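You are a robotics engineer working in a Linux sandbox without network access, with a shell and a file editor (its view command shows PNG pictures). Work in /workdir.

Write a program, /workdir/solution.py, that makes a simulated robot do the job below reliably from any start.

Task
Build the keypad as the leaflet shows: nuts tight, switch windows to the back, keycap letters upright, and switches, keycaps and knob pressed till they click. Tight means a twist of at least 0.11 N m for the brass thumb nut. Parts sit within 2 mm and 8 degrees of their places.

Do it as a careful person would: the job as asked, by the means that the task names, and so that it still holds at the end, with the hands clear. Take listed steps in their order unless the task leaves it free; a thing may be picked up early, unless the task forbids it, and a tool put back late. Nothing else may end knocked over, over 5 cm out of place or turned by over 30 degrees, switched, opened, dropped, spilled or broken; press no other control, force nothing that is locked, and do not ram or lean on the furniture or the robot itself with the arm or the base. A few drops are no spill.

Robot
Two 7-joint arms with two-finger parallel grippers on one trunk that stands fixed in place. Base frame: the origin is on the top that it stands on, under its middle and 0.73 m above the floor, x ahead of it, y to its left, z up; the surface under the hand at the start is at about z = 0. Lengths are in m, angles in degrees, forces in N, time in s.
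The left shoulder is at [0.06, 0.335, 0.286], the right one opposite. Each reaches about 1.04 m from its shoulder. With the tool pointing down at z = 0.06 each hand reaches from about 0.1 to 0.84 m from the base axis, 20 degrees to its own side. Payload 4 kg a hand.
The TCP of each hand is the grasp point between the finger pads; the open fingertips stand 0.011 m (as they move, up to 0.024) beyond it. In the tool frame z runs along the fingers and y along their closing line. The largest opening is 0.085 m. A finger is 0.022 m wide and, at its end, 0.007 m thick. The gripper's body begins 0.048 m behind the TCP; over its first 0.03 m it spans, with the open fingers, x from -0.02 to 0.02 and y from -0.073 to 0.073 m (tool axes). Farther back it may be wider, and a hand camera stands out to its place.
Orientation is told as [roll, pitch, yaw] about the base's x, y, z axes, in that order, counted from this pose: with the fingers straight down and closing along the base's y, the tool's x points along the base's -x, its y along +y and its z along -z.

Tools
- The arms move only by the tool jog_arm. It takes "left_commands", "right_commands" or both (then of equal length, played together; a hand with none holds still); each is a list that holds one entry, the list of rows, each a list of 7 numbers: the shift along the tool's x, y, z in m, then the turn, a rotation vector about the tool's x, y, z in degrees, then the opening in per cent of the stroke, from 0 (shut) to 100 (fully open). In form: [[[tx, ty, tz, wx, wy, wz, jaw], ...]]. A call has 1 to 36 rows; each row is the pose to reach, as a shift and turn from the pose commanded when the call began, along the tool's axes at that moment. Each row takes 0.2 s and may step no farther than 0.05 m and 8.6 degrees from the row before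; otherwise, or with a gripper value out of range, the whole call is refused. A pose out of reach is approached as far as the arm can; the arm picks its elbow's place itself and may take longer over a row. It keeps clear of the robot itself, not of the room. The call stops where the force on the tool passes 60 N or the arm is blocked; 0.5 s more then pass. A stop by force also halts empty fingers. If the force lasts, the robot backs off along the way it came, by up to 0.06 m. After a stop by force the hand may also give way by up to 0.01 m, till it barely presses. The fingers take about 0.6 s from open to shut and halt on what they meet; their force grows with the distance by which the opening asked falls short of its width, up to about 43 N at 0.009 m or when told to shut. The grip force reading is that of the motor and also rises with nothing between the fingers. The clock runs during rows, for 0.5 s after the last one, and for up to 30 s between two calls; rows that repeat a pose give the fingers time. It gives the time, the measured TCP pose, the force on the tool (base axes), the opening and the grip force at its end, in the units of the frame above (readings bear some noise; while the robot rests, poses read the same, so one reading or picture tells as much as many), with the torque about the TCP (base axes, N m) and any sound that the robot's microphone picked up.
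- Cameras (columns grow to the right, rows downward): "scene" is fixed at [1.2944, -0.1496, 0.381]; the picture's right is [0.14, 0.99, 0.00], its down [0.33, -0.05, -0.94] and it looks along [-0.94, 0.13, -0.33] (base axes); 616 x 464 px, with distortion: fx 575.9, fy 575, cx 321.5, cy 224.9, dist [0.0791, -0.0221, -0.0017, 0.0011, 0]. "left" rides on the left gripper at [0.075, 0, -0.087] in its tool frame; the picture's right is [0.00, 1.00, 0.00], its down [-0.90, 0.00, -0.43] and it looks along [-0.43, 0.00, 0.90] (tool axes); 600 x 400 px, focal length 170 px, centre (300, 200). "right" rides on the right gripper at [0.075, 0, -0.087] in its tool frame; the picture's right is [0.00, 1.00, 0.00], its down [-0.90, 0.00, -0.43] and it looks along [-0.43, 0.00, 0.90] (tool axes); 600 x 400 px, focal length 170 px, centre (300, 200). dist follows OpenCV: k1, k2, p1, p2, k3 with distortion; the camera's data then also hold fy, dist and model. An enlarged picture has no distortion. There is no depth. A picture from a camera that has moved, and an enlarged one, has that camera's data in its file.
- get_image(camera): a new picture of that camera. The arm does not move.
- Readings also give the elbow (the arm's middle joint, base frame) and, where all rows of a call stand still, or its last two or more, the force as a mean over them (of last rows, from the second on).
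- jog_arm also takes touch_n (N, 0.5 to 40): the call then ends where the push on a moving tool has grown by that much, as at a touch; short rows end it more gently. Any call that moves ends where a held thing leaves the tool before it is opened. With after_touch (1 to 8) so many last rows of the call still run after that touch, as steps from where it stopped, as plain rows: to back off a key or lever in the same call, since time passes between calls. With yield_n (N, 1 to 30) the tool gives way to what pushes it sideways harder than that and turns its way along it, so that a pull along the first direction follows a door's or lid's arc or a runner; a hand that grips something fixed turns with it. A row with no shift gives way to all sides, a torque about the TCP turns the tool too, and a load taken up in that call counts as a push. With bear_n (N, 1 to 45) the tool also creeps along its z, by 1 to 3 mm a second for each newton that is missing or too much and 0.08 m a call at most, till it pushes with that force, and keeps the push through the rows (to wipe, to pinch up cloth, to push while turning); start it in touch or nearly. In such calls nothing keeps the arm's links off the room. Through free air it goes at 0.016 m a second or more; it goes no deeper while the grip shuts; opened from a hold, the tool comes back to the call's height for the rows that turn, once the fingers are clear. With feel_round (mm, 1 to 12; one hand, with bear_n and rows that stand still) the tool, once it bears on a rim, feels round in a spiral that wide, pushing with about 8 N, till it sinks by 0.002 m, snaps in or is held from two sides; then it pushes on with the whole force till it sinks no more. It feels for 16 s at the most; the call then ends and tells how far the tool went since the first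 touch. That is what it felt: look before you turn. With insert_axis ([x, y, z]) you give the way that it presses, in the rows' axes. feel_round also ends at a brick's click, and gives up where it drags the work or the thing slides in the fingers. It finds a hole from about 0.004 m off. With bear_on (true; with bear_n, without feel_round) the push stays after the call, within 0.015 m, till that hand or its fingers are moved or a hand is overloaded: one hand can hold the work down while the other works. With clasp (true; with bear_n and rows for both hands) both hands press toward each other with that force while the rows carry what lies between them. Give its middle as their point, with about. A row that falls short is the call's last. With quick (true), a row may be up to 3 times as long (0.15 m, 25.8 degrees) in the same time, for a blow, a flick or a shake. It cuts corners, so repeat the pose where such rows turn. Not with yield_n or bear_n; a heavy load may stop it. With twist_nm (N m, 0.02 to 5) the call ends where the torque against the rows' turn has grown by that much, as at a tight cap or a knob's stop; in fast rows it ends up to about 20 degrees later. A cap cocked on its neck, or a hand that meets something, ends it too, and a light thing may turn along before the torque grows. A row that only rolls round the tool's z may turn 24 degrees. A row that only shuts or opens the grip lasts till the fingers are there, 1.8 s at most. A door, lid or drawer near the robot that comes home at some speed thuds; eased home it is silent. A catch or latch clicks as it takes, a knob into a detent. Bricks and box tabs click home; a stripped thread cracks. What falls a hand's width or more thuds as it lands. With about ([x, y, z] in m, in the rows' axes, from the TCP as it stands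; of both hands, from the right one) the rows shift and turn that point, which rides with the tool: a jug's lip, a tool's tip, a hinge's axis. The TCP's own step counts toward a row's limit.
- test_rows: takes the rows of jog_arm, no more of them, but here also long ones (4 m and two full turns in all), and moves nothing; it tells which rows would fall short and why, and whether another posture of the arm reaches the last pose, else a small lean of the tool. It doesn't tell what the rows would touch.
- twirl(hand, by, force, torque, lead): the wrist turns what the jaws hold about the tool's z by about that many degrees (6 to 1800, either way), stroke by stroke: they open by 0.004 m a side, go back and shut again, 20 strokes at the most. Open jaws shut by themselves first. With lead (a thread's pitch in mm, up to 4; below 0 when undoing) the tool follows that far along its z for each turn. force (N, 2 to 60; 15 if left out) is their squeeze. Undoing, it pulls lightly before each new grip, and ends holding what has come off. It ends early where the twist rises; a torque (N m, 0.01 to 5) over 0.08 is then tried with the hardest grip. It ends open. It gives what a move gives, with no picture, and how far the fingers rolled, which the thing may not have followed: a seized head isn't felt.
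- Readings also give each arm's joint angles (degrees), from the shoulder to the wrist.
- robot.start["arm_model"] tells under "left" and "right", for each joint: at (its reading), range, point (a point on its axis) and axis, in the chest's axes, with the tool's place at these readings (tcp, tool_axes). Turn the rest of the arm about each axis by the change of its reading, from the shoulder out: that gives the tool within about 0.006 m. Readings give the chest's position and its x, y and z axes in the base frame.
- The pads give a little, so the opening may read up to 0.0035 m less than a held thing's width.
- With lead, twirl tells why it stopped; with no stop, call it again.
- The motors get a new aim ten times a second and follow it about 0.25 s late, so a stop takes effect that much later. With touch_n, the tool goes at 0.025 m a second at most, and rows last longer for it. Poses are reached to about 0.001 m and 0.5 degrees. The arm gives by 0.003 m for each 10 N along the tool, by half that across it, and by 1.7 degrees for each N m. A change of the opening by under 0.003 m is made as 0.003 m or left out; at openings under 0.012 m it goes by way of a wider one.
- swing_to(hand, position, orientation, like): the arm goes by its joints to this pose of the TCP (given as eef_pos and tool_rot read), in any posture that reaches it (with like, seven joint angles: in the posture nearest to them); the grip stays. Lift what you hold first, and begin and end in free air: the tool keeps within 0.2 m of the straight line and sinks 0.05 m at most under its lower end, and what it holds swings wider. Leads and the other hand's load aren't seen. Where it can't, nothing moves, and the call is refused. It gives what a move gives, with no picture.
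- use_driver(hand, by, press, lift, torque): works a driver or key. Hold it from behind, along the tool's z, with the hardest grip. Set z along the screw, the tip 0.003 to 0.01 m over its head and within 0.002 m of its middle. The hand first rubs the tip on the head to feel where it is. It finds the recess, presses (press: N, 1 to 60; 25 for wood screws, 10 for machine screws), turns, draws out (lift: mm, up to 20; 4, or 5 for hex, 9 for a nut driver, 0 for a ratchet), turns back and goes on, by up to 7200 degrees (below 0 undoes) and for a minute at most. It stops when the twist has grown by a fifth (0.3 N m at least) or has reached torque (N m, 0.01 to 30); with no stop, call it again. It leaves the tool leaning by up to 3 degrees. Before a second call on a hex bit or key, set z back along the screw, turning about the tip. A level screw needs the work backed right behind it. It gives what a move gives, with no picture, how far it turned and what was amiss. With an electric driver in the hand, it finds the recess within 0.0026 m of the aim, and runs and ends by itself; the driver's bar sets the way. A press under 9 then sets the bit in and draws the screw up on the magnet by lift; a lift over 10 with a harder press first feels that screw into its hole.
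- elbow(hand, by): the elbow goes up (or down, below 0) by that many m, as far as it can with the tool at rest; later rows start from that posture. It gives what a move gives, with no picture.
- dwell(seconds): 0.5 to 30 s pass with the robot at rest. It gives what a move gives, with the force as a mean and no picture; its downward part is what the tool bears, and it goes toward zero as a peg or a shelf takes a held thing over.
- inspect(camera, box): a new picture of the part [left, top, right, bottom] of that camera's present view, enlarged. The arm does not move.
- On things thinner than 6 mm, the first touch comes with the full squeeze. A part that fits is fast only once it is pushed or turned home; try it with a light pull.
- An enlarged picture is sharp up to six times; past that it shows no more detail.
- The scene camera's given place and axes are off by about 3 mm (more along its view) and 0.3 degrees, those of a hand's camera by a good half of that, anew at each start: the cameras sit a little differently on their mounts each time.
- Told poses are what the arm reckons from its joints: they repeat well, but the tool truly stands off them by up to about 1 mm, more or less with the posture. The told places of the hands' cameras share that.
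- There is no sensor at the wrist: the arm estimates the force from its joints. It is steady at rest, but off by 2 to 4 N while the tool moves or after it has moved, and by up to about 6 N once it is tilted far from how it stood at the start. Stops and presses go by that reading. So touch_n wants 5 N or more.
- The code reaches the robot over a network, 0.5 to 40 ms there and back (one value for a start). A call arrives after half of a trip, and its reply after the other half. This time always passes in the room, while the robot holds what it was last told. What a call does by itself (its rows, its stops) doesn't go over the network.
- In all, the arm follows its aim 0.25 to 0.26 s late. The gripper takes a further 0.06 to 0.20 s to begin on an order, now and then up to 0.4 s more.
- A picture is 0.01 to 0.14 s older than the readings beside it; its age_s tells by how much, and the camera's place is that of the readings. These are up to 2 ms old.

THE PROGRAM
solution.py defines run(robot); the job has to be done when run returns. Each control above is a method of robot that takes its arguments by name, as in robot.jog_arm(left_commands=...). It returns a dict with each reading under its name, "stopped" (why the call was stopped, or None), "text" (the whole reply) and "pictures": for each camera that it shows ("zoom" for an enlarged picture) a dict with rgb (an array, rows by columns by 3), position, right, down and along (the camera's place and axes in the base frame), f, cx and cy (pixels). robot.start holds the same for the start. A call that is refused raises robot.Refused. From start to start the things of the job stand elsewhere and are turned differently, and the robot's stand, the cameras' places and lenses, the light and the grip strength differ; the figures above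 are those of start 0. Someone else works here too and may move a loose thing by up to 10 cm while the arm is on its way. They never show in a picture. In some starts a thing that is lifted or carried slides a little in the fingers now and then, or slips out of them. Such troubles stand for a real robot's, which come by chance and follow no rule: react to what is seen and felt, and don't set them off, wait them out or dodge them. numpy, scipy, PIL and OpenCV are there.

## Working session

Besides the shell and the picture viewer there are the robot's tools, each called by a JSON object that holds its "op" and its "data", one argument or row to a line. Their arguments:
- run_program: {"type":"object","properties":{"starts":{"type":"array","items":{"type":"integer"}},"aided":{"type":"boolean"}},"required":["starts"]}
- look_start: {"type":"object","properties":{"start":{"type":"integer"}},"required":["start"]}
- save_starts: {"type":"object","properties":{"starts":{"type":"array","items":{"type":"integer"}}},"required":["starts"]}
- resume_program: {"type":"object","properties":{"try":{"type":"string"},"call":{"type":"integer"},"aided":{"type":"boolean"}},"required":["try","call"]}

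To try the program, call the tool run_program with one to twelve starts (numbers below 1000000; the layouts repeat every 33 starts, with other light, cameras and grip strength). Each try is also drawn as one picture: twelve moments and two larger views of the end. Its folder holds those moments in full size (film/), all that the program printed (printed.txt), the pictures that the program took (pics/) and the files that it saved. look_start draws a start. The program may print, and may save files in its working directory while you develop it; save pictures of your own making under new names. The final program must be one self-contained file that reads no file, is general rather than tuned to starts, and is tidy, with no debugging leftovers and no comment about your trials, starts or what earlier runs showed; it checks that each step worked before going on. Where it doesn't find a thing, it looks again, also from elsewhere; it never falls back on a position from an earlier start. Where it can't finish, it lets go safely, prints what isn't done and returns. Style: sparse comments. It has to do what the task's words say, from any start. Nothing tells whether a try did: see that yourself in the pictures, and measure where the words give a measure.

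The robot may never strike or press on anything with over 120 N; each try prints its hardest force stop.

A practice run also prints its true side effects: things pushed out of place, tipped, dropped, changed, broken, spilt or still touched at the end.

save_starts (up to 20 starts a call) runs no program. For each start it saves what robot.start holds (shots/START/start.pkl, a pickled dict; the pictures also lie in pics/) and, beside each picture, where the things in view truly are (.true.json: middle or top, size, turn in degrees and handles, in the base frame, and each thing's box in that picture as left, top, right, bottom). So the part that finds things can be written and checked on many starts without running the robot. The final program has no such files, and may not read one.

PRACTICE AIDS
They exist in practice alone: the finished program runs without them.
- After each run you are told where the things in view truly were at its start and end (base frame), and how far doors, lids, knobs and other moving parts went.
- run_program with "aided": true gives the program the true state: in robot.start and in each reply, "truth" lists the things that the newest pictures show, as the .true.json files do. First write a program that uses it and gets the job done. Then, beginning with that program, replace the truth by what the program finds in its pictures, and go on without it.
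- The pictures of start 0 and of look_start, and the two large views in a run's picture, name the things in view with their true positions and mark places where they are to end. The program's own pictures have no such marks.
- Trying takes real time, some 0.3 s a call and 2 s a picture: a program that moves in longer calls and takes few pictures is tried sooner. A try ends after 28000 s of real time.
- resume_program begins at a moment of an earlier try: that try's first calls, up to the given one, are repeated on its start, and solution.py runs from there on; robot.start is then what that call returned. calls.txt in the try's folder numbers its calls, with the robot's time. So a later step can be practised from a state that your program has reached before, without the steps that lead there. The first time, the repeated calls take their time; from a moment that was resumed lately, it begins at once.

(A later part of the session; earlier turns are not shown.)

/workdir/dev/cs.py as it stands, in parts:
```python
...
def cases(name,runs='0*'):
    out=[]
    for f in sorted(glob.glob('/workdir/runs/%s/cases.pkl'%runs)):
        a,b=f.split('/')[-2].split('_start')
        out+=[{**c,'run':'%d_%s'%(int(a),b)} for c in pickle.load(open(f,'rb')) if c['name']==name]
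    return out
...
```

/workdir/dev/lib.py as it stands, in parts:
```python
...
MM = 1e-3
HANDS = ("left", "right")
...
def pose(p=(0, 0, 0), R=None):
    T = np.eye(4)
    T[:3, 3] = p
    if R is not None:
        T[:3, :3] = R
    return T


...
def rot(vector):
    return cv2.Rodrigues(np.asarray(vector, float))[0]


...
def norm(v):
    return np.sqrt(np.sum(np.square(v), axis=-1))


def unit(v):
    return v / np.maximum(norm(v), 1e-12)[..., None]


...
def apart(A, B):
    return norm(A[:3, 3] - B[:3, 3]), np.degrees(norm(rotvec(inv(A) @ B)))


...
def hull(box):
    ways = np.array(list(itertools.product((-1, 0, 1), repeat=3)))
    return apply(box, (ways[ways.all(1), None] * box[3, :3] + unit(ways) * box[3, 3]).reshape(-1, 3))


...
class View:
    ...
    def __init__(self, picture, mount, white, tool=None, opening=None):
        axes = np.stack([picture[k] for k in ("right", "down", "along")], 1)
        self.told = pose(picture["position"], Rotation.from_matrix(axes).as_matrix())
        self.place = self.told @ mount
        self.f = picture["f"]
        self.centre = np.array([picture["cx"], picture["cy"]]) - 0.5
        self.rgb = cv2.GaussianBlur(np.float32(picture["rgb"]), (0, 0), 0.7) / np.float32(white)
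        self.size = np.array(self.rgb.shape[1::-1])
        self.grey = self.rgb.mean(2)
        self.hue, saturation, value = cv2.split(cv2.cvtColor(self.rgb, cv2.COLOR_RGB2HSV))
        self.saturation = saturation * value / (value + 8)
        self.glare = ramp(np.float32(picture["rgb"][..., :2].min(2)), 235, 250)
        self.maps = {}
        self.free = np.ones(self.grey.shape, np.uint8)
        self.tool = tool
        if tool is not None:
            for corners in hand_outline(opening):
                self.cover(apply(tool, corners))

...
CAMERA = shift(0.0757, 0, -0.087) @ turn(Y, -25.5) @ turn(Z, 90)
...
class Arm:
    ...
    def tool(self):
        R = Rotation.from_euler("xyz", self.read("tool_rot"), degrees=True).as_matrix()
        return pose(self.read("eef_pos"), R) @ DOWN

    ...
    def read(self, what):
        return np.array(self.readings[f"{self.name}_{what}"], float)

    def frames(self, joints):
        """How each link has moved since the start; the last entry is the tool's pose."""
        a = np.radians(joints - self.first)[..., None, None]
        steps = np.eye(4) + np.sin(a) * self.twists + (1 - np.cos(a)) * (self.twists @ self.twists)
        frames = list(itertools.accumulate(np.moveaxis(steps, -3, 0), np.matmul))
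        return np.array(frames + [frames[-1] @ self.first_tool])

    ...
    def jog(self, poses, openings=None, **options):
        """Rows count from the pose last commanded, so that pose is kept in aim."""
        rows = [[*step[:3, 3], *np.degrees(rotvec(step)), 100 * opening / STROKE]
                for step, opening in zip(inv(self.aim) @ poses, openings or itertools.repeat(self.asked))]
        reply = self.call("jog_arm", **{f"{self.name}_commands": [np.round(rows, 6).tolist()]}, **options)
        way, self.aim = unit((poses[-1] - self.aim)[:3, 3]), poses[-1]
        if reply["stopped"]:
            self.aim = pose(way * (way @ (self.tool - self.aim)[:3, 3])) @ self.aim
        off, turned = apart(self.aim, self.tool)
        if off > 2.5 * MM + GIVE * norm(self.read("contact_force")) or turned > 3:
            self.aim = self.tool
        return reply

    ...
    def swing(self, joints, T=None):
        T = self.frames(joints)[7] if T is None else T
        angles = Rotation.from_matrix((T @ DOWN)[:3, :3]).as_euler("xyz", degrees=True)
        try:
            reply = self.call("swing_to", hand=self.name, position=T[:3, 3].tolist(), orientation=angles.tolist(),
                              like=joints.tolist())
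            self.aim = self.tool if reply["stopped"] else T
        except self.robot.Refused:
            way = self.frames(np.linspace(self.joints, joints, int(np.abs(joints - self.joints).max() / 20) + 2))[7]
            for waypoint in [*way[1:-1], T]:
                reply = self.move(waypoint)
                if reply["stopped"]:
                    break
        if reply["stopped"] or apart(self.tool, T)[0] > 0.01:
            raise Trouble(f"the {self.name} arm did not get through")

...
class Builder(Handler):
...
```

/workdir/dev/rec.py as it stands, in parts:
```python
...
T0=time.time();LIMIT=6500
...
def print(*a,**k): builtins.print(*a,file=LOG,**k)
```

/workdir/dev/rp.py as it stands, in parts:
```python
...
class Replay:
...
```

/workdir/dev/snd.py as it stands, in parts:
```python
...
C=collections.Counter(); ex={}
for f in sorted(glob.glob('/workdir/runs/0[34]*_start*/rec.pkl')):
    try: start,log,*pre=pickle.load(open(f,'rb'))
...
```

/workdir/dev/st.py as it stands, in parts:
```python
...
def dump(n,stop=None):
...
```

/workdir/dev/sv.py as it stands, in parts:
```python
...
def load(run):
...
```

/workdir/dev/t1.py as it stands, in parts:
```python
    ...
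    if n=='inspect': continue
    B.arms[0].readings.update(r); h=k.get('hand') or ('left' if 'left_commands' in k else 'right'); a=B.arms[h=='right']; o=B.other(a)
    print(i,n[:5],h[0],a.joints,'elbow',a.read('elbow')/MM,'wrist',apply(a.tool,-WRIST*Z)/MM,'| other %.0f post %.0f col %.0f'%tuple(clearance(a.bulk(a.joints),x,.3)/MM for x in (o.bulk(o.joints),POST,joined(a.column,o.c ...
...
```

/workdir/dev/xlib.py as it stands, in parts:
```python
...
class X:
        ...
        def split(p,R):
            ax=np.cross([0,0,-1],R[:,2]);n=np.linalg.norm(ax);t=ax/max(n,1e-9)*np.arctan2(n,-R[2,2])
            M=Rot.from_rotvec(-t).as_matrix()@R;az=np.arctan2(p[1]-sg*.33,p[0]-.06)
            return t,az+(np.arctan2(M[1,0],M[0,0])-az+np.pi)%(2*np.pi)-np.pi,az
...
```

View /workdir/runs/047_start240/film.png

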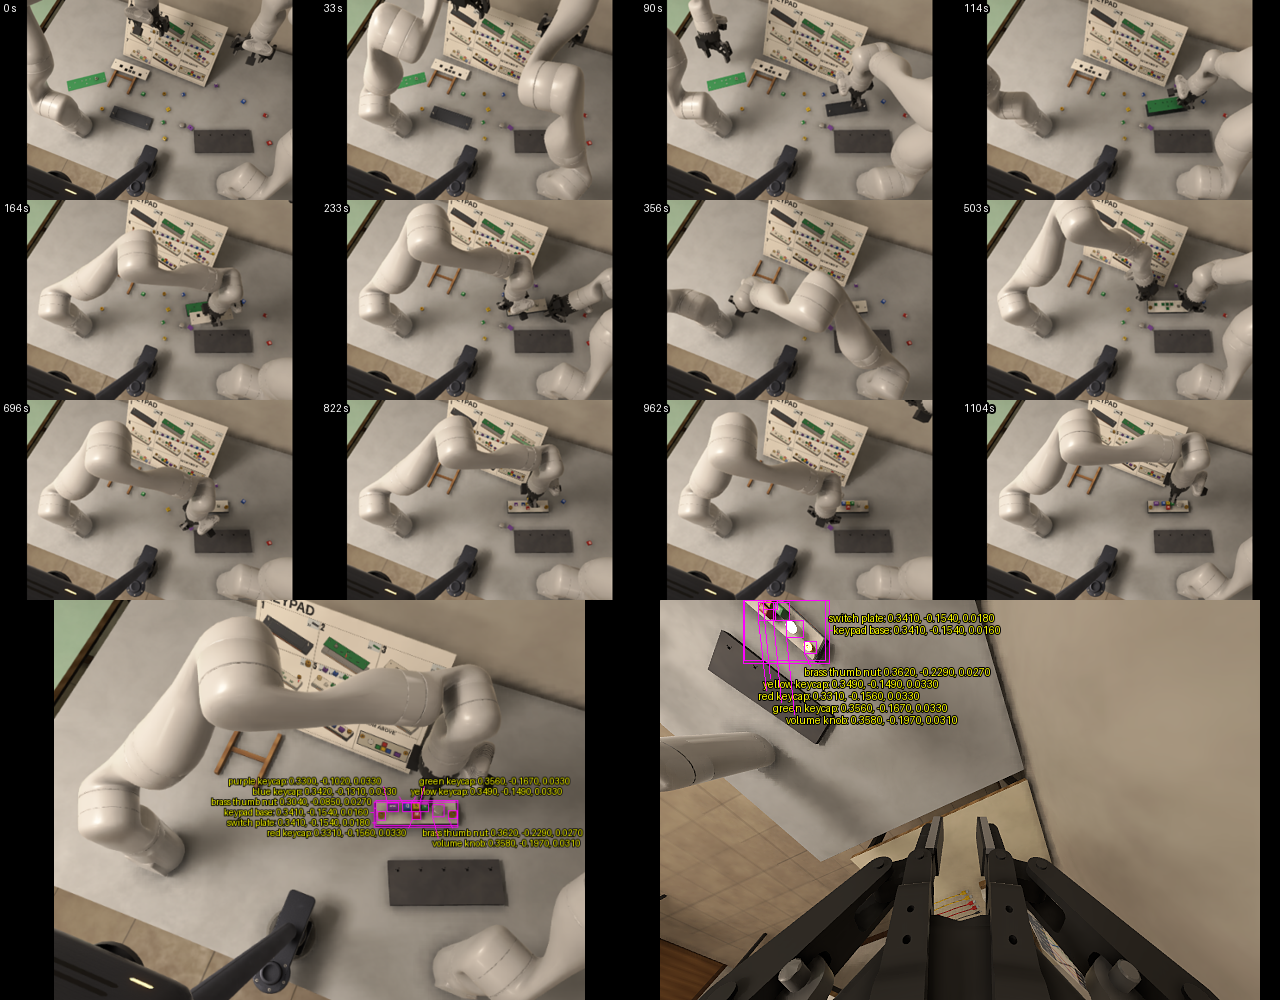

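```bash
cd /workdir/dev; cat > sing.py <<'P'
from lib import *
import pickle,glob
np.set_printoptions(precision=3,suppress=True,linewidth=200)
class D:
    Refused=KeyError
def sig(a,q):
    F=a.frames(q); out=[]
    for n in range(len(q)):
        f=F[:,n]; p,ax=np.moveaxis((f[:7]@a.lines)[:,:3],2,0); J=np.c_[np.cross(ax,f[7,:3,3]-p),ax].T; out.append(np.linalg.svd(J,compute_uv=False)[-1])
    return np.array(out)
rows=[]
for f in sorted(glob.glob('/workdir/runs/0[34]*_start*/rec.pkl')):
    try: start,log,*pre=pickle.load(open(f,'rb'))
    except Exception: continue
    if pre and pre[0]: continue
    d=D(); d.start=start; rd=dict(start); A={h:Arm(d,h,rd) for h in HANDS}
    for i,(n,k,r) in enumerate(log):
        if n=='swing_to':
            a=A[k['hand']]; q0=a.joints; q1=np.array(k['like']); s=sig(a,np.linspace(q0,q1,25))
            ref=isinstance(r,str)
            if not ref: rd.update(r)
            rows.append(dict(tag=f.split('/')[3].replace('start','')+'#%d'%(i+1),q0=q0,q1=q1,s=s,ref=r[:40] if ref else '',stop='' if ref else str(r['stopped'] or '')[20:80],F=0 if ref else norm(a.read('contact_force')),off=0 if ref else norm(a.tool[:3,3]-k['position']),dq=0 if ref else np.abs(a.joints-q1).max()))
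        elif not isinstance(r,str): rd.update(r)
pickle.dump(rows,open('/tmp/sw.pkl','wb'))
P
python3 sing.py; python3 - <<'P'
import pickle,numpy as np,collections
np.set_printoptions(precision=0,suppress=True,linewidth=200)
R=pickle.load(open('/tmp/sw.pkl','rb')); print(len(R),collections.Counter(r['ref'] for r in R),collections.Counter(r['stop'][:30] for r in R))
E=[0,.01,.02,.03,.04,.05,.07,.1,1]
for name,key in (('goal',lambda r:r['s'][-1]),('start',lambda r:r['s'][0]),('path',lambda r:r['s'].min())):
  for a,b in zip(E,E[1:]):
    S=[r for r in R if a<=key(r)<b]
    if S: print(name,a,b,len(S),'refused',sum(bool(r['ref']) for r in S),'force stop',sum('force' in r['stop'] for r in S),'blocked',sum('block' in r['stop'] for r in S),'F95 %.1f max %.1f'%(np.percentile([r['F'] for r in S],95),max(r['F'] for r in S)))
for r in R:
    if 'force' in r['stop'] or 'block' in r['stop']: print(r['tag'],r['q0'],r['q1'],'%.3f %.3f %.3f'%(r['s'][0],r['s'].min(),r['s'][-1]),r['stop'][-25:])
P
```

```text
10670 Counter({'': 10638, 'it found no way there; nothing moved': 32}) Counter({'': 10610, ' the held thing left the tool;': 30, ': the held thing left the tool': 28, ': the force on the tool passed': 2})
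goal 0 0.01 5 refused 1 force stop 0 blocked 0 F95 3.8 max 4.1
goal 0.01 0.02 3 refused 1 force stop 0 blocked 0 F95 2.9 max 3.0
goal 0.02 0.03 8 refused 0 force stop 0 blocked 0 F95 3.9 max 4.2
goal 0.03 0.04 23 refused 0 force stop 0 blocked 0 F95 3.7 max 4.3
goal 0.04 0.05 46 refused 1 force stop 0 blocked 0 F95 3.2 max 6.3
goal 0.05 0.07 104 refused 4 force stop 0 blocked 0 F95 4.0 max 6.1
goal 0.07 0.1 311 refused 4 force stop 0 blocked 0 F95 3.5 max 13.7
goal 0.1 1 10170 refused 21 force stop 2 blocked 0 F95 3.7 max 22.4
start 0 0.01 3 refused 0 force stop 0 blocked 0 F95 1.0 max 1.0
start 0.01 0.02 7 refused 1 force stop 1 blocked 0 F95 17.0 max 22.4
start 0.02 0.03 11 refused 0 force stop 1 blocked 0 F95 7.2 max 9.0
start 0.03 0.04 23 refused 0 force stop 0 blocked 0 F95 3.4 max 4.0
start 0.04 0.05 47 refused 2 force stop 0 blocked 0 F95 3.6 max 5.5
start 0.05 0.07 119 refused 3 force stop 0 blocked 0 F95 3.9 max 5.4
start 0.07 0.1 330 refused 2 force stop 0 blocked 0 F95 3.4 max 6.0
start 0.1 1 10130 refused 24 force stop 0 blocked 0 F95 3.7 max 13.7
path 0 0.01 10 refused 1 force stop 0 blocked 0 F95 4.2 max 4.3
path 0.01 0.02 14 refused 4 force stop 1 blocked 0 F95 10.7 max 22.4
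path 0.02 0.03 29 refused 2 force stop 1 blocked 0 F95 4.9 max 9.0
path 0.03 0.04 67 refused 5 force stop 0 blocked 0 F95 3.9 max 4.4
path 0.04 0.05 105 refused 4 force stop 0 blocked 0 F95 4.0 max 6.3
path 0.05 0.07 199 refused 8 force stop 0 blocked 0 F95 4.1 max 6.1
path 0.07 0.1 570 refused 5 force stop 0 blocked 0 F95 3.8 max 13.7
path 0.1 1 9676 refused 3 force stop 0 blocked 0 F95 3.7 max 8.5
047_240#676 [ 36.   2.  -6. 121.  40.  -3.   8.] [ 22.  49.   0. 122.  94. -54. -10.] 0.011 0.011 0.148 limit at 76 N (the readin
047_240#677 [ 30.   3. -10. 121.  49.  -7.  -0.] [ 22.  49.   0. 122.  94. -54. -10.] 0.021 0.021 0.148 limit at 70 N (the readin
```

```bash
cd /workdir/dev; python3 - <<'P'
from lib import *
from rp import Replay
np.set_printoptions(precision=2,suppress=True,linewidth=200)
R=Replay('47_240'); B=Builder(R)
for i in (673,674,675,676,677,678):
    r=R.log[i-1][2]; B.arms[0].readings.update(r); a=B.arms[1]; F=a.read('contact_force'); T=a.read('ft_torque')
    print(i,r['clock'],'R',F,T,'line',(np.cross(F,T)/(F@F))@a.tool[:3,:3]/MM,'dir',unit(F)@a.tool[:3,:3],'twist %.2f'%(F@T/norm(F)),'| L',r['left_contact_force'],r['left_ft_torque'],r['left_eef_pos'],r['left_gripper_width'])
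for i in (675,676,677): print(*[l for l in R.log[i-1][2]['text'].split('\n') if not l.startswith(('left_','right_','chest','clock'))],sep='\n')
import pickle
for r in pickle.load(open('/tmp/sw.pkl','rb')):
    if r['ref']: print(r['tag'],np.round(r['q0']),np.round(r['q1']),'%.3f %.3f %.3f'%(r['s'][0],r['s'].min(),r['s'][-1]))
P
```

```text
673 978.7 R [0.2 0.9 0.1] [-0.44 -0.2  -0.24] line [ -26.04 -120.17 -456.29] dir [ 1.   -0.05 -0.04] twist -0.31 | L [1.8, 1.5, 0.8] [0.18, 0.55, -0.38] [0.5045, 0.1214, 0.4802] 0.0196
674 980.8 R [ 1.8  0.9 -0.7] [-0.27 -0.06  0.12] line [  8.07  27.26 -17.96] dir [0.29 0.47 0.84] twist -0.29 | L [1.7, 1.5, 0.8] [0.16, 0.56, -0.36] [0.5045, 0.1214, 0.4802] 0.0196
675 983.2 R [-12.1  17.5 -22. ] [-0.01 -2.14 -1.41] line [ 22.4  -35.77 -72.01] dir [ 0.13 -0.87  0.47] twist -0.21 | L [2.5, 2.2, 0.5] [0.03, 0.65, -0.39] [0.5046, 0.1219, 0.48] 0.0196
676 984.3 R [-5.3 21.6 -2.6] [-1.3  -0.52 -1.38] line [ 49.01  -6.51 -72.53] dir [ 0.71 -0.47  0.52] twist -0.03 | L [0.7, 0.1, 2.0] [0.22, 0.51, -0.14] [0.504, 0.1205, 0.4799] 0.0196
677 985.0 R [-1.1  2.2 -8.7] [ 0.11 -0.99  0.  ] line [ 25.12 -62.13 -82.8 ] dir [-0.38 -0.79  0.48] twist -0.25 | L [1.6, 2.1, -0.2] [-0.06, 0.26, -0.2] [0.5045, 0.1228, 0.4775] 0.0196
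678 988.6 R [ 3.1 -1.1  0.9] [-0.61  0.34  0.18] line [-16.99 -73.25 -79.8 ] dir [-0.15  0.74 -0.65] twist -0.62 | L [-0.1, 2.2, 0.3] [0.02, 0.03, -0.2] [0.5047, 0.1219, 0.4785] 0.0196
right joints allow a turn about the tool's z of: [310.0, -200.0]
stops so far: 1, the hardest at 76 N
stopped (right hand): the force on the tool passed its limit at 76 N (the readings are from after the stop); the commanded pose is now the measured one
stops so far: 2, the hardest at 76 N
stopped (right hand): the force on the tool passed its limit at 70 N (the readings are from after the stop); the commanded pose is now the measured one
030_37#373 [  6.  23. -43.  98.  27.  44.  44.] [ 12.  12.   1. 119. 102. -65. -54.] 0.172 0.037 0.177
030_46#433 [ 11.  43. -54. 115.  53.  27.  35.] [  6.  56.  -0. 126.  83. -64.   3.] 0.120 0.058 0.159
030_50#477 [  60.   40.  -30.  117. -112.  -55.   32.] [ 60.  40. -15. 105. -56.  -3.  16.] 0.160 0.058 0.067
030_50#481 [ 52.  43. -29. 104. -80. -12.  44.] [61. 39. -0. 92. -0. 48. -0.] 0.040 0.038 0.190
030_62#398 [ 75.  64. -21.  96. -97. -85.  20.] [ 65.  49.   1.  88. -65.   3. -13.] 0.198 0.046 0.055
030_62#404 [ 44.  56. -37.  87. -84. -22.  26.] [ 42.  55.   0.  68. -21.  74. -43.] 0.072 0.035 0.153
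031_33#86 [ 40.  41. -39.  95. -98. -36.   8.] [ 44.  37.  -0.  99.  -0.  44. -29.] 0.119 0.053 0.197
031_65#594 [ 43.  25. -22.  93.  30.  21.  66.] [ 34.  54.  -1. 121.  55. -56.  -5.] 0.123 0.091 0.159
031_65#857 [  56.   56.  -51.   85. -133.  -62.  -10.] [ 34.  42. -49. 107. -49. -13.  55.] 0.176 0.083 0.099
031_95#834 [ 45.  54. -16.  90. -82. -45.   4.] [ 33.  58.   0.  74. -38.  74. -44.] 0.137 0.047 0.162
031_95#843 [ 20.  53. -39.  73. -99.   1.  27.] [ 33.  58.   0.  74. -38.  74. -44.] 0.019 0.016 0.162
031_95#964 [ 57.  42.   2. 121. -83. -37.  25.] [ 50.  44.   6.  91. -49.  29. -14.] 0.106 0.048 0.134
032_106#276 [ 69.  54.   0. 116. -77. -57.  11.] [ 60.  39.  15. 100. -44.  24. -19.] 0.158 0.070 0.129
032_106#282 [  24.   48.  -44.   98. -123.  -28.   75.] [ 32.  54.   0.  75. -21.  76. -32.] 0.128 0.010 0.166
032_106#329 [ 22.  20. -10. 100. -52. -17.  15.] [-25. -20.   0. 100.   0.  50.  16.] 0.068 0.031 0.164
033_81#607 [-100.   38.   -0.  130.  -11.   51.   -4.] [ 0.  8.  0. 98.  0. 74. 26.] 0.190 0.190 0.203
033_98#771 [ 38.  26. -31. 104.  33.  61. 104.] [  3.  14. -10. 135.  83. -20.  34.] 0.199 0.019 0.049
033_98#777 [-31.  23. -53. 134.  50.  -4.  69.] [-15.  54.   1. 126. 107. -61.  -1.] 0.048 0.048 0.162
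033_98#882 [  57.   56.  -50.   85. -133.  -62.  -10.] [ 34.  42. -49. 108. -49. -13.  55.] 0.176 0.083 0.098
034_135#722 [ 16.  10.  -2. 131.  67. -21.  -3.] [35. 19. -1. 73. 24. 54.  2.] 0.056 0.027 0.156
034_136#501 [ 58.  32.   2. 124. -34.  41. -32.] [ 65.  37.  -7. 112. -96. -21.  16.] 0.165 0.022 0.067
034_136#506 [ 94.  40.  36. 113. -54.   6. -34.] [  68.   65.  -22.   96. -107.  -91.   14.] 0.077 0.061 0.200
034_136#607 [ 40.  39.   1.  98.  -6.  45. -65.] [ 62.  45. -16.  96. -81. -59.  -6.] 0.195 0.087 0.168
034_136#839 [ 64.  37. -10. 108. -34. -18.  43.] [  68.   65.  -22.   96. -107.  -90.   15.] 0.114 0.114 0.199
034_141#862 [ 50.  52.  -9.  70. -12.  38.  26.] [ 71.  48. -17.  88. -78. -48.  17.] 0.153 0.078 0.142
034_145#472 [ 34.  41.   1.  95. -18.  50. -57.] [ 21.   1.   0. 136.  32.  -4. -30.] 0.190 0.012 0.012
034_158#130 [  59.   53.  -54.   86. -134.  -64.  -10.] [ 31.  39. -42.  96. -52.  -8.  54.] 0.178 0.069 0.079
035_0#86 [  64.   53.  -53.   94. -129.  -64.   19.] [ 54.  45. -27.  96. -65. -10.  -5.] 0.186 0.056 0.057
035_0#91 [ 48.  49. -38.  96. -72. -17.   7.] [ 44.  37.  -0.  98.   0.  44. -29.] 0.062 0.060 0.197
035_12#894 [ 15.  42.  -3. 125.  87. -40. -19.] [ 28.   7.  -1. 116.  41.  26. -14.] 0.109 0.037 0.092
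037_213#425 [ 61.  32.  -7. 123.  58.  32.  50.] [  78.   75.   20.   54.   34.   87. -129.] 0.112 0.112 0.124
047_240#672 [ 56.  33.  -2. 118.   7.  49.   7.] [ 39.   1.  -1. 120.  51.  -3.  -2.] 0.207 0.007 0.009
```

```bash
cd /workdir/dev; python3 - <<'P'
from lib import *
from rp import Replay
import pickle,glob
np.set_printoptions(precision=3,suppress=True,linewidth=200)
R=Replay('47_240'); B=Builder(R)
print({k:v for k,v in R.start['pictures']['scene'].items() if k!='rgb'})
for i in (675,676,677):
    r=R.log[i-1][2]; B.arms[0].readings.update(r); a=B.arms[1]; F=a.read('contact_force'); T=a.read('ft_torque')
    p=a.tool[:3,3]+np.cross(F,T)/(F@F); print(p,unit(F),'cam',(a.tool@CAMERA)[:3,3])
C=pickle.load(open(R.d+'/cases.pkl','rb')); c=[c for c in C if c['n']<=675][-1]
for k in ('leaflet','wall'):
    for b in c['fixtures'][k]: print(k,np.round(hull(b)/MM)[::1].tolist()[:8])
ims=[R.start['pictures'][k]['rgb'][...,::-1] for k in ('scene','left','right')]
ims=[cv2.resize(i,(int(i.shape[1]*464/i.shape[0]),464)) for i in ims]
cv2.imwrite('/tmp/pv.png',np.hstack(ims))
P
cat src/25_chart.py | head -60
```

```text
{'position': array([-0.06 , -0.113,  1.097]), 'right': array([ 0.36 , -0.933,  0.   ]), 'down': array([-0.875, -0.338, -0.347]), 'along': array([ 0.324,  0.125, -0.938]), 'f': 594.8, 'cx': 321.5, 'cy': 224.9, 'fy': 594.0, 'dist': array([ 0.079, -0.022, -0.002,  0.001,  0.   ]), 'model': 'radial', 'age_s': 0.024}
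[0.38  0.025 0.401] [-0.395  0.572 -0.719] cam [0.383 0.049 0.463]
[0.399 0.037 0.441] [-0.237  0.965 -0.116] cam [0.388 0.046 0.468]
[ 0.385 -0.     0.418] [-0.122  0.243 -0.962] cam [0.412 0.016 0.492]
leaflet [[598.0, 296.0, -82.0], [596.0, 297.0, -82.0], [595.0, 296.0, -81.0], [599.0, 296.0, -81.0], [597.0, 297.0, -80.0], [595.0, 297.0, -79.0], [599.0, 296.0, -79.0], [598.0, 296.0, -78.0]]
wall [[653.0, 3000.0, 0.0], [653.0, 3000.0, 0.0], [653.0, 3000.0, 0.0], [653.0, 3000.0, 0.0], [653.0, 3000.0, 0.0], [653.0, 3000.0, 0.0], [653.0, 3000.0, 0.0], [653.0, 3000.0, 0.0]]
# ---------------------------------------------------------------- the table from above

LEAFLET = placed(shift(y=-0.0965) @ turn(X, 62), bulk(210, (0, 300), (-170, 0)))
WALL = 0.12
BLOCK = bulk(118, 47.5, (0, 14))
REST = joined([bulk((-54, -44), 72, (0, 16)), bulk((44, 54), 72, (0, 16)), bulk(44, 5, (0, 16))])


def framed(x, y):
    """Pattern for an oblong of these half sizes (mm) that stands out along all its sides."""
    pattern = [(0.4, (-x, x), (-y, y))]
    for side, (weight, near, far) in itertools.product((1, -1), ((0.15, -8, -1), (-0.25, 2, 9))):
        pattern += [(weight, sorted((side * (x + near), side * (x + far))), (-y, y)),
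                    (weight, (-x, x), sorted((side * (y + near), side * (y + far))))]
    return pattern


class Spot:
    """Something small that has been seen but not yet told apart."""

    def __init__(self, point, paint, strength):
        self.point, self.paint, self.strength = point, paint, strength


class Chart:
    """Pictures laid onto the table, so that only what lies low agrees between them."""

    CELL = 2.5 * MM

    def __init__(self, views, level, area):
        xs, ys = (np.arange(low, high, self.CELL) for low, high in zip(*area))
        self.points = np.stack(np.broadcast_arrays(xs[:, None], ys, level), -1)
        self.views = [(view, np.float32(view.project(self.points))) for view in views]

    def stack(self, measure, hidden=()):
        """A measure in each picture, sorted; nan where a picture doesn't show the cell."""
        stack = np.empty((*self.points.shape[:2], len(self.views)), np.float32)
        for k, (view, pixels) in enumerate(self.views):
            free = view.free.copy()
            for box in hidden:
                view.fill(free, np.clip(hull(box), (-9, -9, 0), (9, 9, view.place[2, 3] - 0.05)), 0)
            stack[..., k] = np.where(view.sample(free, pixels), view.sample(np.float32(measure(view)), pixels), np.nan)
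            view.maps.clear()
        stack.sort()
        return stack

    def layer(self, measure, hidden=()):
        stack = self.stack(measure, hidden)
        count = np.isfinite(stack).sum(-1)
        return np.take_along_axis(stack, np.stack([(count - 1) // 2, count // 2], -1), -1).mean(-1)

    def leaflet(self, hidden):
        """Its foot is a straight edge of paper, behind which the pictures disagree."""
        paper, grey = self.stack(View.paper, hidden), self.stack(lambda view: view.grey + 8, hidden)
        layer = (paper[..., 0] + np.fmax.reduce(paper, -1) + ramp(np.fmax.reduce(grey, -1) / grey[..., 0], 1.25, 1.6)) / 2
        pattern = [(1, (-205, 205), (-91, -82)), (-1, (-205, 205), (-112, -97)),
                   (1, (-190, 190), (-80, 60)), (-1, (-205, 205), (-200, -112))]
        for side in (1, -1):
            pattern += [(0.3, sorted((side * 170, side * 205)), (-91, -78)), (-0.3, sorted((side * 220, side * 260)), (-95, -78))]
        eyes = np.array([view.place[:3, 3] for view, _ in self.views])
```

View /tmp/pv.png

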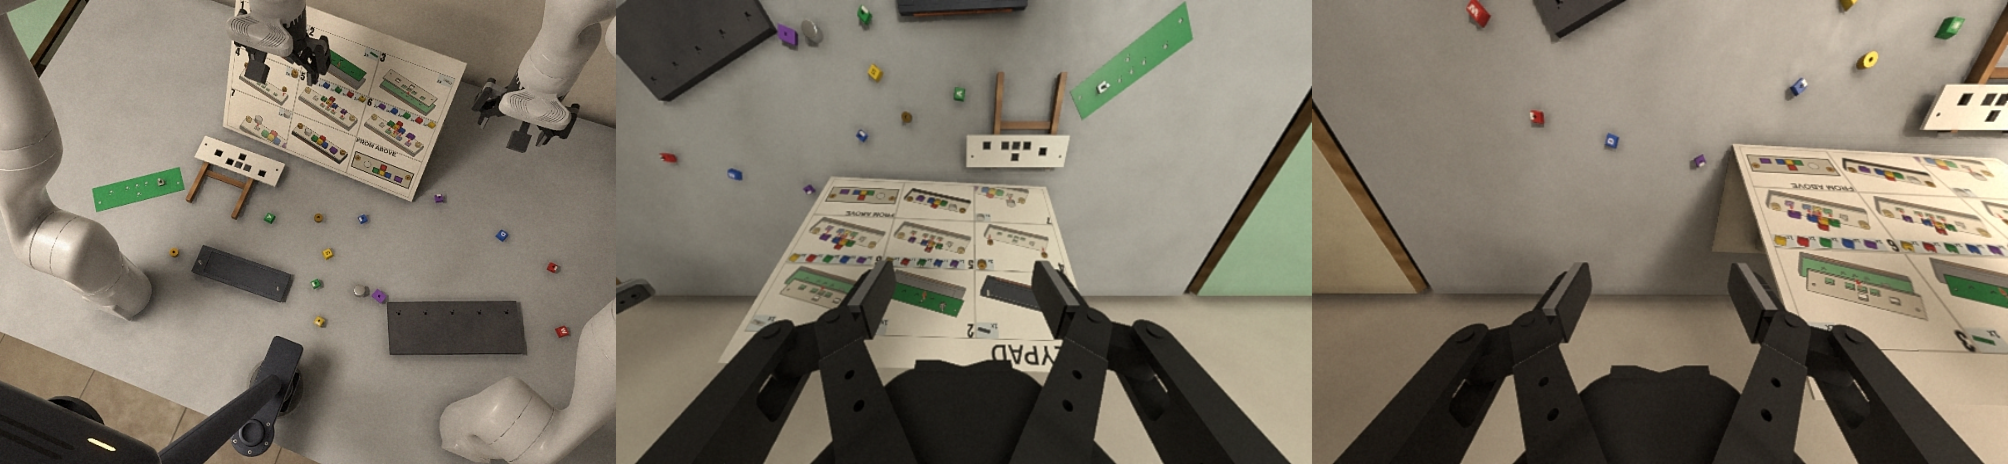

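```bash
cd /workdir/dev; sed -n 668,680p ../runs/047_start240/calls.txt | cut -c1-120; cat > ../solution.py <<'P'
def run(robot):
    def show(r):
        print(r["clock"], r["right_eef_pos"], r["right_joint angles"], r["right_contact_force"], r["stopped"])
    show(robot.start)
    for _ in range(6):
        show(robot.dwell(seconds=0.5))
P
```

```text
668 973.9 s jog_arm
669 975.6 s jog_arm
670 976.4 s jog_arm
671 976.4 s inspect
672 978.7 s jog_arm
673 980.8 s jog_arm
674 983.2 s jog_arm
675 984.3 s swing_to
676 985.0 s swing_to
677 988.6 s swing_to
678 989.3 s jog_arm
679 989.3 s inspect
680 992.6 s jog_arm
```

{"op": "resume_program", "data": {
  "try": "047_start240",
  "call": 674
}}

```text
start 240: the program ran to its end; ended at 990 s after 6 calls; force stops 1, the hardest at 71 N; side effects: kp cap jump is still touched; picture: runs/048_start240/film.png
truly, at the start (base frame, m): keypad base middle [0.17, 0.144, 0.016], turned 92.0 degrees; keypad circuit board middle [0.258, 0.408, 0.01], turned 127.0 degrees; switch plate middle [0.382, 0.24, 0.019], turned -90.0 degrees; brass thumb nut middle [0.328, 0.049, 0.006], turned 41.0 degrees; brass thumb nut middle [0.162, 0.281, 0.006], turned 153.0 degrees; yellow key switch middle [0.138, -0.027, 0.009], turned 79.0 degrees; red key switch middle [0.394, -0.398, 0.009], turned 172.0 degrees; green key switch middle [0.202, 0.005, 0.009], turned 48.0 degrees; blue key switch middle [0.357, -0.033, 0.009], turned 46.0 degrees; purple key switch middle [0.453, -0.158, 0.009], turned -62.0 degrees; yellow keycap middle [0.267, 0.006, 0.005], turned -131.0 degrees; red keycap middle [0.284, -0.444, 0.005], turned -140.0 degrees; green keycap middle [0.295, 0.139, 0.005], turned 172.0 degrees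; blue keycap middle [0.425, -0.295, 0.005], turned 159.0 degrees; purple keycap middle [0.223, -0.114, 0.005], turned -110.0 degrees; volume knob middle [0.219, -0.076, 0.008], turned 42.0 degrees
truly, at the end (base frame, m): keypad base middle [0.341, -0.154, 0.016], turned 112.0 degrees; keypad circuit board middle [0.341, -0.154, 0.024], turned 112.0 degrees; switch plate middle [0.341, -0.154, 0.018], turned 112.0 degrees; brass thumb nut middle [0.304, -0.085, 0.027], turned -11.0 degrees; brass thumb nut middle [0.362, -0.229, 0.027], turned 126.0 degrees; red key switch middle [0.331, -0.156, 0.022], turned 112.0 degrees; green key switch middle [0.356, -0.167, 0.022], turned 112.0 degrees; blue key switch middle [0.342, -0.131, 0.022], turned 112.0 degrees; purple key switch middle [0.33, -0.102, 0.022], turned 112.0 degrees; yellow keycap middle [0.349, -0.149, 0.033], turned 112.0 degrees; red keycap middle [0.331, -0.156, 0.033], turned 112.0 degrees; green keycap middle [0.356, -0.167, 0.033], turned 112.0 degrees; blue keycap middle [0.342, -0.131, 0.033], turned 112.0 degrees; purple keycap middle [0.508, 0.02, 0.426], turned -43.0 degrees; volume knob middle [0.219, -0.076, 0.008], turned 42.0 degrees; keypad leaflet middle [0.534, 0.095, 0.133], turned -93.0 degrees
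983.1 [0.4755, 0.022, 0.3998] [35.6, 0.3, -3.6, 120.2, 39.8, -2.8, 9.4] [8.6, -6.1, 8.0] None
984.6 [0.4817, 0.0307, 0.3057] [36.4, 10.0, -2.6, 120.7, 45.0, -4.0, 4.3] [11.3, 3.2, -18.5] stopped (right hand): the force on the tool passed its limit at 71 N (the readings are from after the stop); the commanded pose is now the measured one
985.6 [0.4948, 0.0017, 0.4399] [28.1, -1.9, -4.5, 120.5, 50.6, -10.3, -0.8] [3.5, -1.9, 3.5] None
986.6 [0.4927, 0.0046, 0.4348] [28.7, -1.5, -4.4, 120.5, 53.1, -10.1, -3.4] [1.8, 2.0, -0.4] None
987.6 [0.4927, 0.0047, 0.4343] [28.7, -1.5, -4.4, 120.5, 53.2, -10.0, -3.4] [1.6, 1.9, -0.4] None
988.6 [0.4927, 0.0047, 0.4344] [28.7, -1.5, -4.4, 120.5, 53.2, -10.0, -3.4] [1.8, 2.0, -0.5] None
989.6 [0.4927, 0.0047, 0.4344] [28.7, -1.5, -4.4, 120.5, 53.2, -10.0, -3.4] [1.7, 2.0, -0.4] None
```

```bash
cd /workdir/dev; cat > sing2.py <<'P'
exec(open('sing.py').read().split('rows=[]')[0])
rows=[]
for f in sorted(glob.glob('/workdir/runs/0[34]*_start*/rec.pkl')):
    try: start,log,*pre=pickle.load(open(f,'rb'))
    except Exception: continue
    if pre and pre[0]: continue
    d=D(); d.start=start; rd=dict(start); A={h:Arm(d,h,rd) for h in HANDS}; fall=False
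    for i,(n,k,r) in enumerate(log):
        if isinstance(r,str): fall=True; continue
        if n!='jog_arm': fall=False; rd.update(r); continue
        h='left' if 'left_commands' in k else 'right'; a=A[h]; q0=a.joints; T0=a.tool; rd.update(r); row=np.array(k[h+'_commands'][0][-1])
        s=sig(a,np.linspace(q0,a.joints,3)); T=T0@pose(row[:3],rot(np.radians(row[3:6])))
        rows.append(dict(tag=f.split('/')[3].replace('start','')+'#%d'%(i+1),q0=q0,q1=a.joints,s=s,fall=fall and norm(row[:6])>0,stop=str(r['stopped'] or ''),F=norm(a.read('contact_force')),off=apart(T,a.tool)[0],L=norm(row[:3]),z=a.tool[2,3]))
pickle.dump(rows,open('/tmp/jg.pkl','wb'))
E=[0,.01,.02,.03,.04,.05,.06,.07,.1]
for a,b in zip(E,E[1:]):
    S=[r for r in rows if a<=r['s'].min()<b]
    if S: print(a,b,len(S),'fallback',sum(r['fall'] for r in S),'off50 %.1f max %.1f'%(np.median([r['off'] for r in S])/MM,max(r['off'] for r in S)/MM),'Fmax %.1f'%max(r['F'] for r in S))
np.set_printoptions(precision=0)
for r in rows:
    if r['s'].min()<.045: print(r['tag'],'fall'*int(r['fall']),r['q1'],'%.3f L%.0f off%.1f F%.0f z%.0f'%(r['s'].min(),r['L']/MM,r['off']/MM,r['F'],r['z']/MM),r['stop'][20:50])
P
python3 sing2.py | head -90
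```

```text
0 0.01 2 fallback 0 off50 12.5 max 22.8 Fmax 1.7
0.01 0.02 7 fallback 3 off50 0.5 max 24.6 Fmax 30.6
0.02 0.03 15 fallback 4 off50 0.8 max 1.6 Fmax 4.4
0.03 0.04 58 fallback 9 off50 0.6 max 2.9 Fmax 17.1
0.04 0.05 110 fallback 13 off50 0.5 max 17.3 Fmax 25.8
0.05 0.06 153 fallback 6 off50 0.6 max 19.8 Fmax 33.4
0.06 0.07 190 fallback 13 off50 0.5 max 20.1 Fmax 37.3
0.07 0.1 1345 fallback 34 off50 0.5 max 27.4 Fmax 34.7
030_36#167  [ 84.  31.   4. 141.  90.  10.  34.] 0.024 L41 off1.1 F1 z35 
030_36#215  [ 72.  23. -12. 138.  57.  20.  68.] 0.024 L45 off0.5 F1 z80 
030_41#254  [23. 83.  7.  2. -6. 92. 21.] 0.005 L50 off22.8 F2 z51 
030_41#255  [ 23.  79.  19.   1. -18.  96.  21.] 0.002 L50 off2.2 F2 z101 
030_42#563  [ 60.  78.   2.  19.  -2.  83. -38.] 0.030 L50 off0.3 F2 z27 
030_42#565  [ 60.  76.   2.  15.  -2.  89. -38.] 0.036 L45 off0.3 F3 z72 
030_42#594  [ 32.  27.  -4. 140.  72.  12.  65.] 0.034 L26 off2.5 F9 z54 
030_42#595  [ 34.  27.  -2. 140.  75.  11.  63.] 0.031 L3 off2.3 F17 z53 
030_42#596  [ 33.  27.  -3. 140.  73.  11.  64.] 0.031 L3 off2.9 F7 z53 
030_42#597  [ 32.  27.  -4. 140.  72.  12.  66.] 0.033 L0 off0.1 F2 z53 
030_42#598  [ 19.  19. -23. 138.  49.  23.  87.] 0.034 L50 off1.7 F3 z100 
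030_43#331  [54. 74.  2. 21. -1. 86. 65.] 0.041 L21 off0.3 F1 z71 
030_43#340  [54. 78.  2.  6. -1. 98. 65.] 0.014 L50 off2.1 F1 z94 
030_50#64  [ 76.  78.  -0.  19.  -9.  84. -84.] 0.035 L50 off0.7 F2 z28 
030_50#66  [ 76.  76.  -0.  15.  -9.  89. -85.] 0.037 L45 off1.0 F1 z73 
030_50#480 fall [ 52.  43. -29. 104. -80. -12.  44.] 0.040 L48 off0.9 F0 z120 
030_50#482 fall [ 61.  40. -10. 101. -80.  10.  49.] 0.021 L29 off0.8 F2 z132 
030_50#483 fall [ 67.  40.   2.  98. -60.  26.  37.] 0.042 L32 off1.1 F1 z119 
030_62#58  [ 6. 69.  1. 17. -1. 94. 55.] 0.041 L0 off0.3 F2 z150 
030_62#405 fall [ 39.  59. -40.  83. -81.  -9.  28.] 0.032 L43 off1.4 F2 z123 
030_62#406 fall [  26.   72.  -66.   79. -107.  -22.   73.] 0.032 L11 off1.2 F3 z124 
031_33#88 fall [ 34.  43. -36.  96. -76. -11.  16.] 0.041 L23 off1.2 F2 z205 
031_33#89 fall [  21.   51.  -55.   96. -109.  -22.   70.] 0.041 L66 off1.2 F2 z161 
031_34#114  [ 21.  73.  -1.  18.   1.  89. -25.] 0.043 L0 off0.4 F1 z89 
031_34#118  [ 21.  75.  -1.  24.   1.  81. -25.] 0.044 L50 off0.8 F3 z40 
031_71#561  [60. 77.  2. 11. -2. 92. -8.] 0.027 L0 off0.5 F2 z83 
031_71#563  [60. 78.  2. 19. -2. 84. -8.] 0.027 L50 off0.5 F1 z33 
031_71#564  [60. 78.  2. 19. -2. 84. -8.] 0.045 L0 off0.4 F1 z33 
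031_71#565  [60. 76.  2. 13. -2. 91. -8.] 0.032 L45 off0.7 F2 z78 
031_71#566  [60. 76.  2. 13. -2. 91. -8.] 0.032 L0 off0.2 F1 z78 
031_90#211  [ 62.  79.  -0.   5.   0.  95. -22.] 0.012 L55 off0.3 F3 z83 
031_90#212  [ 62.  80.  -0.   5.   0.  95. -22.] 0.012 L0 off0.5 F3 z83 
031_90#217  [ 57.  71.  -1.  28.   1.  81. -18.] 0.012 L59 off0.5 F3 z63 
031_95#267  [  47.   68.   -1.   18.    1.   94. -108.] 0.045 L0 off0.7 F2 z155 
031_95#844 fall [ 20.  56. -35.  73. -79.  16.   9.] 0.019 L63 off0.4 F4 z266 
031_95#966 fall [ 47.  43.  -6. 105. -79. -10.  22.] 0.037 L82 off1.5 F2 z67 
031_95#967 fall [ 60.  44.  17.  99. -73.  19.   8.] 0.033 L58 off0.8 F4 z82 
032_101#138  [ 15.  74.  -1.  17.   1.  89. -17.] 0.042 L0 off0.5 F3 z88 
032_101#142  [ 15.  76.  -1.  22.   1.  82. -17.] 0.042 L50 off0.8 F1 z37 
032_101#144  [ 15.  74.  -0.  17.   0.  88. -17.] 0.042 L45 off0.9 F2 z82 
032_101#145  [ 15.  74.  -0.  17.   0.  89. -17.] 0.042 L0 off0.3 F2 z82 
032_106#330 fall [  8.  10. -10. 100. -45.  -0.  21.] 0.030 L122 off1.7 F5 z486 
032_106#331 fall [ 15.  -0.  12. 100. -24.  17.  14.] 0.030 L133 off1.5 F1 z520 
032_111#67  [ 75.  69.   3.  16.  -2.  96. -44.] 0.037 L0 off0.8 F2 z160 
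032_111#71  [ 75.  69.   3.  16.  -2.  96. -44.] 0.038 L0 off0.1 F2 z160 
032_113#833  [11. 79.  1. 17. -0. 74. -6.] 0.041 L50 off0.6 F1 z26 
032_113#834  [11. 79.  1. 17. -0. 74. -6.] 0.041 L0 off0.2 F1 z26 
032_113#835  [11. 78.  1. 11. -0. 81. -6.] 0.028 L45 off0.5 F2 z71 
032_113#836  [11. 78.  1. 11. -0. 81. -6.] 0.028 L0 off0.2 F2 z71 
032_117#174  [ 64.  39.   3. 132. -62. -23. 105.] 0.045 L41 off1.0 F3 z33 
032_117#234  [ 72.  32.  15. 131. -81. -14. 125.] 0.040 L45 off0.5 F4 z79 
032_117#596  [  8.  82.  -2.  16. -13.  55.  31.] 0.039 L51 off1.4 F2 z27 
032_117#597  [  8.  82.  -2.  16. -13.  55.  31.] 0.039 L0 off0.4 F3 z28 
032_117#598  [  8.  80.  -2.  13. -12.  60.  30.] 0.033 L45 off1.9 F4 z71 
032_117#599  [  8.  80.  -2.  14. -12.  60.  30.] 0.033 L0 off0.7 F3 z71 
032_118#139  [ 22.  74.   3.  17.  -3.  89. -16.] 0.041 L0 off1.1 F1 z87 
032_118#143  [ 22.  76.   3.  23.  -3.  82. -16.] 0.041 L50 off0.4 F2 z37 
032_118#145  [ 22.  74.   3.  17.  -3.  88. -16.] 0.042 L45 off0.9 F2 z82 
032_118#146  [ 22.  74.   3.  17.  -3.  89. -16.] 0.041 L0 off0.1 F1 z82 
032_119#511  [25. 72. -1. 18.  1. 89. 95.] 0.045 L0 off0.6 F0 z98 
032_119#541  [  8.  79.  -2.  11. -28.  93. -17.] 0.026 L0 off0.5 F2 z95 
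032_119#587  [  25.   73.    1.   18.   -1.   89. -114.] 0.043 L0 off0.3 F0 z98 
032_119#589  [  25.   73.    1.   18.   -1.   89. -114.] 0.043 L0 off0.0 F1 z98 
032_119#640  [ 26.  73.   3.  16.  -2.  90. -55.] 0.040 L0 off0.2 F1 z98 
033_116#73  [ 80.  76.   2.  14.  -2.  90. -89.] 0.033 L0 off0.4 F2 z77 
033_120#936  [73. 75.  0. 13. -0. 91. 57.] 0.032 L0 off0.3 F1 z91 
033_120#938  [73. 76. -0. 21.  0. 83. 57.] 0.032 L50 off1.1 F1 z40 
033_120#940  [73. 75. -0. 14.  0. 90. 57.] 0.035 L45 off1.1 F1 z86 
033_120#941  [73. 75. -0. 14.  0. 90. 57.] 0.035 L0 off0.4 F1 z86 
033_98#775 fall [  3.  17. -22. 129.  47.  -2.  74.] 0.040 L25 off0.2 F3 z184 
033_98#776 fall [-31.  23. -53. 134.  50.  -4.  69.] 0.040 L41 off0.7 F3 z186 
034_135#723 fall [ 21.  13.  -1. 116.  62.  -2.  -7.] 0.023 L114 off0.9 F2 z309 
034_135#724 fall [ 15.  16. -15. 101.  54.  20.  -7.] 0.023 L74 off0.9 F2 z363 
034_142#497  [  52.   73.    3.   18.   -3.   89. -110.] 0.044 L0 off0.1 F1 z92 
034_142#500  [  52.   74.    3.   20.   -3.   86. -110.] 0.044 L20 off0.3 F1 z72 
034_142#511  [  52.   74.    4.   17.   -3.   89. -111.] 0.042 L50 off17.1 F0 z80 
034_142#719  [51. 74. -1. 15.  2. 91. 68.] 0.037 L0 off0.6 F1 z97 
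034_142#722  [51. 74. -1. 18.  2. 88. 68.] 0.037 L20 off0.5 F0 z77 
034_142#723  [51. 74. -1. 18.  2. 88. 68.] 0.045 L0 off0.2 F1 z77 
034_142#725  [51. 75. -2. 21.  2. 84. 68.] 0.045 L26 off2.2 F4 z54 
034_142#733  [52. 74. -1. 17.  2. 90. 68.] 0.040 L50 off17.3 F2 z85 
034_145#475 fall [ 22.   1.   2. 136.  30.  -4. -28.] 0.012 L71 off2.8 F1 z261 Exception ignored on flushing sys.stdout:
BrokenPipeError: [Errno 32] Broken pipe
```

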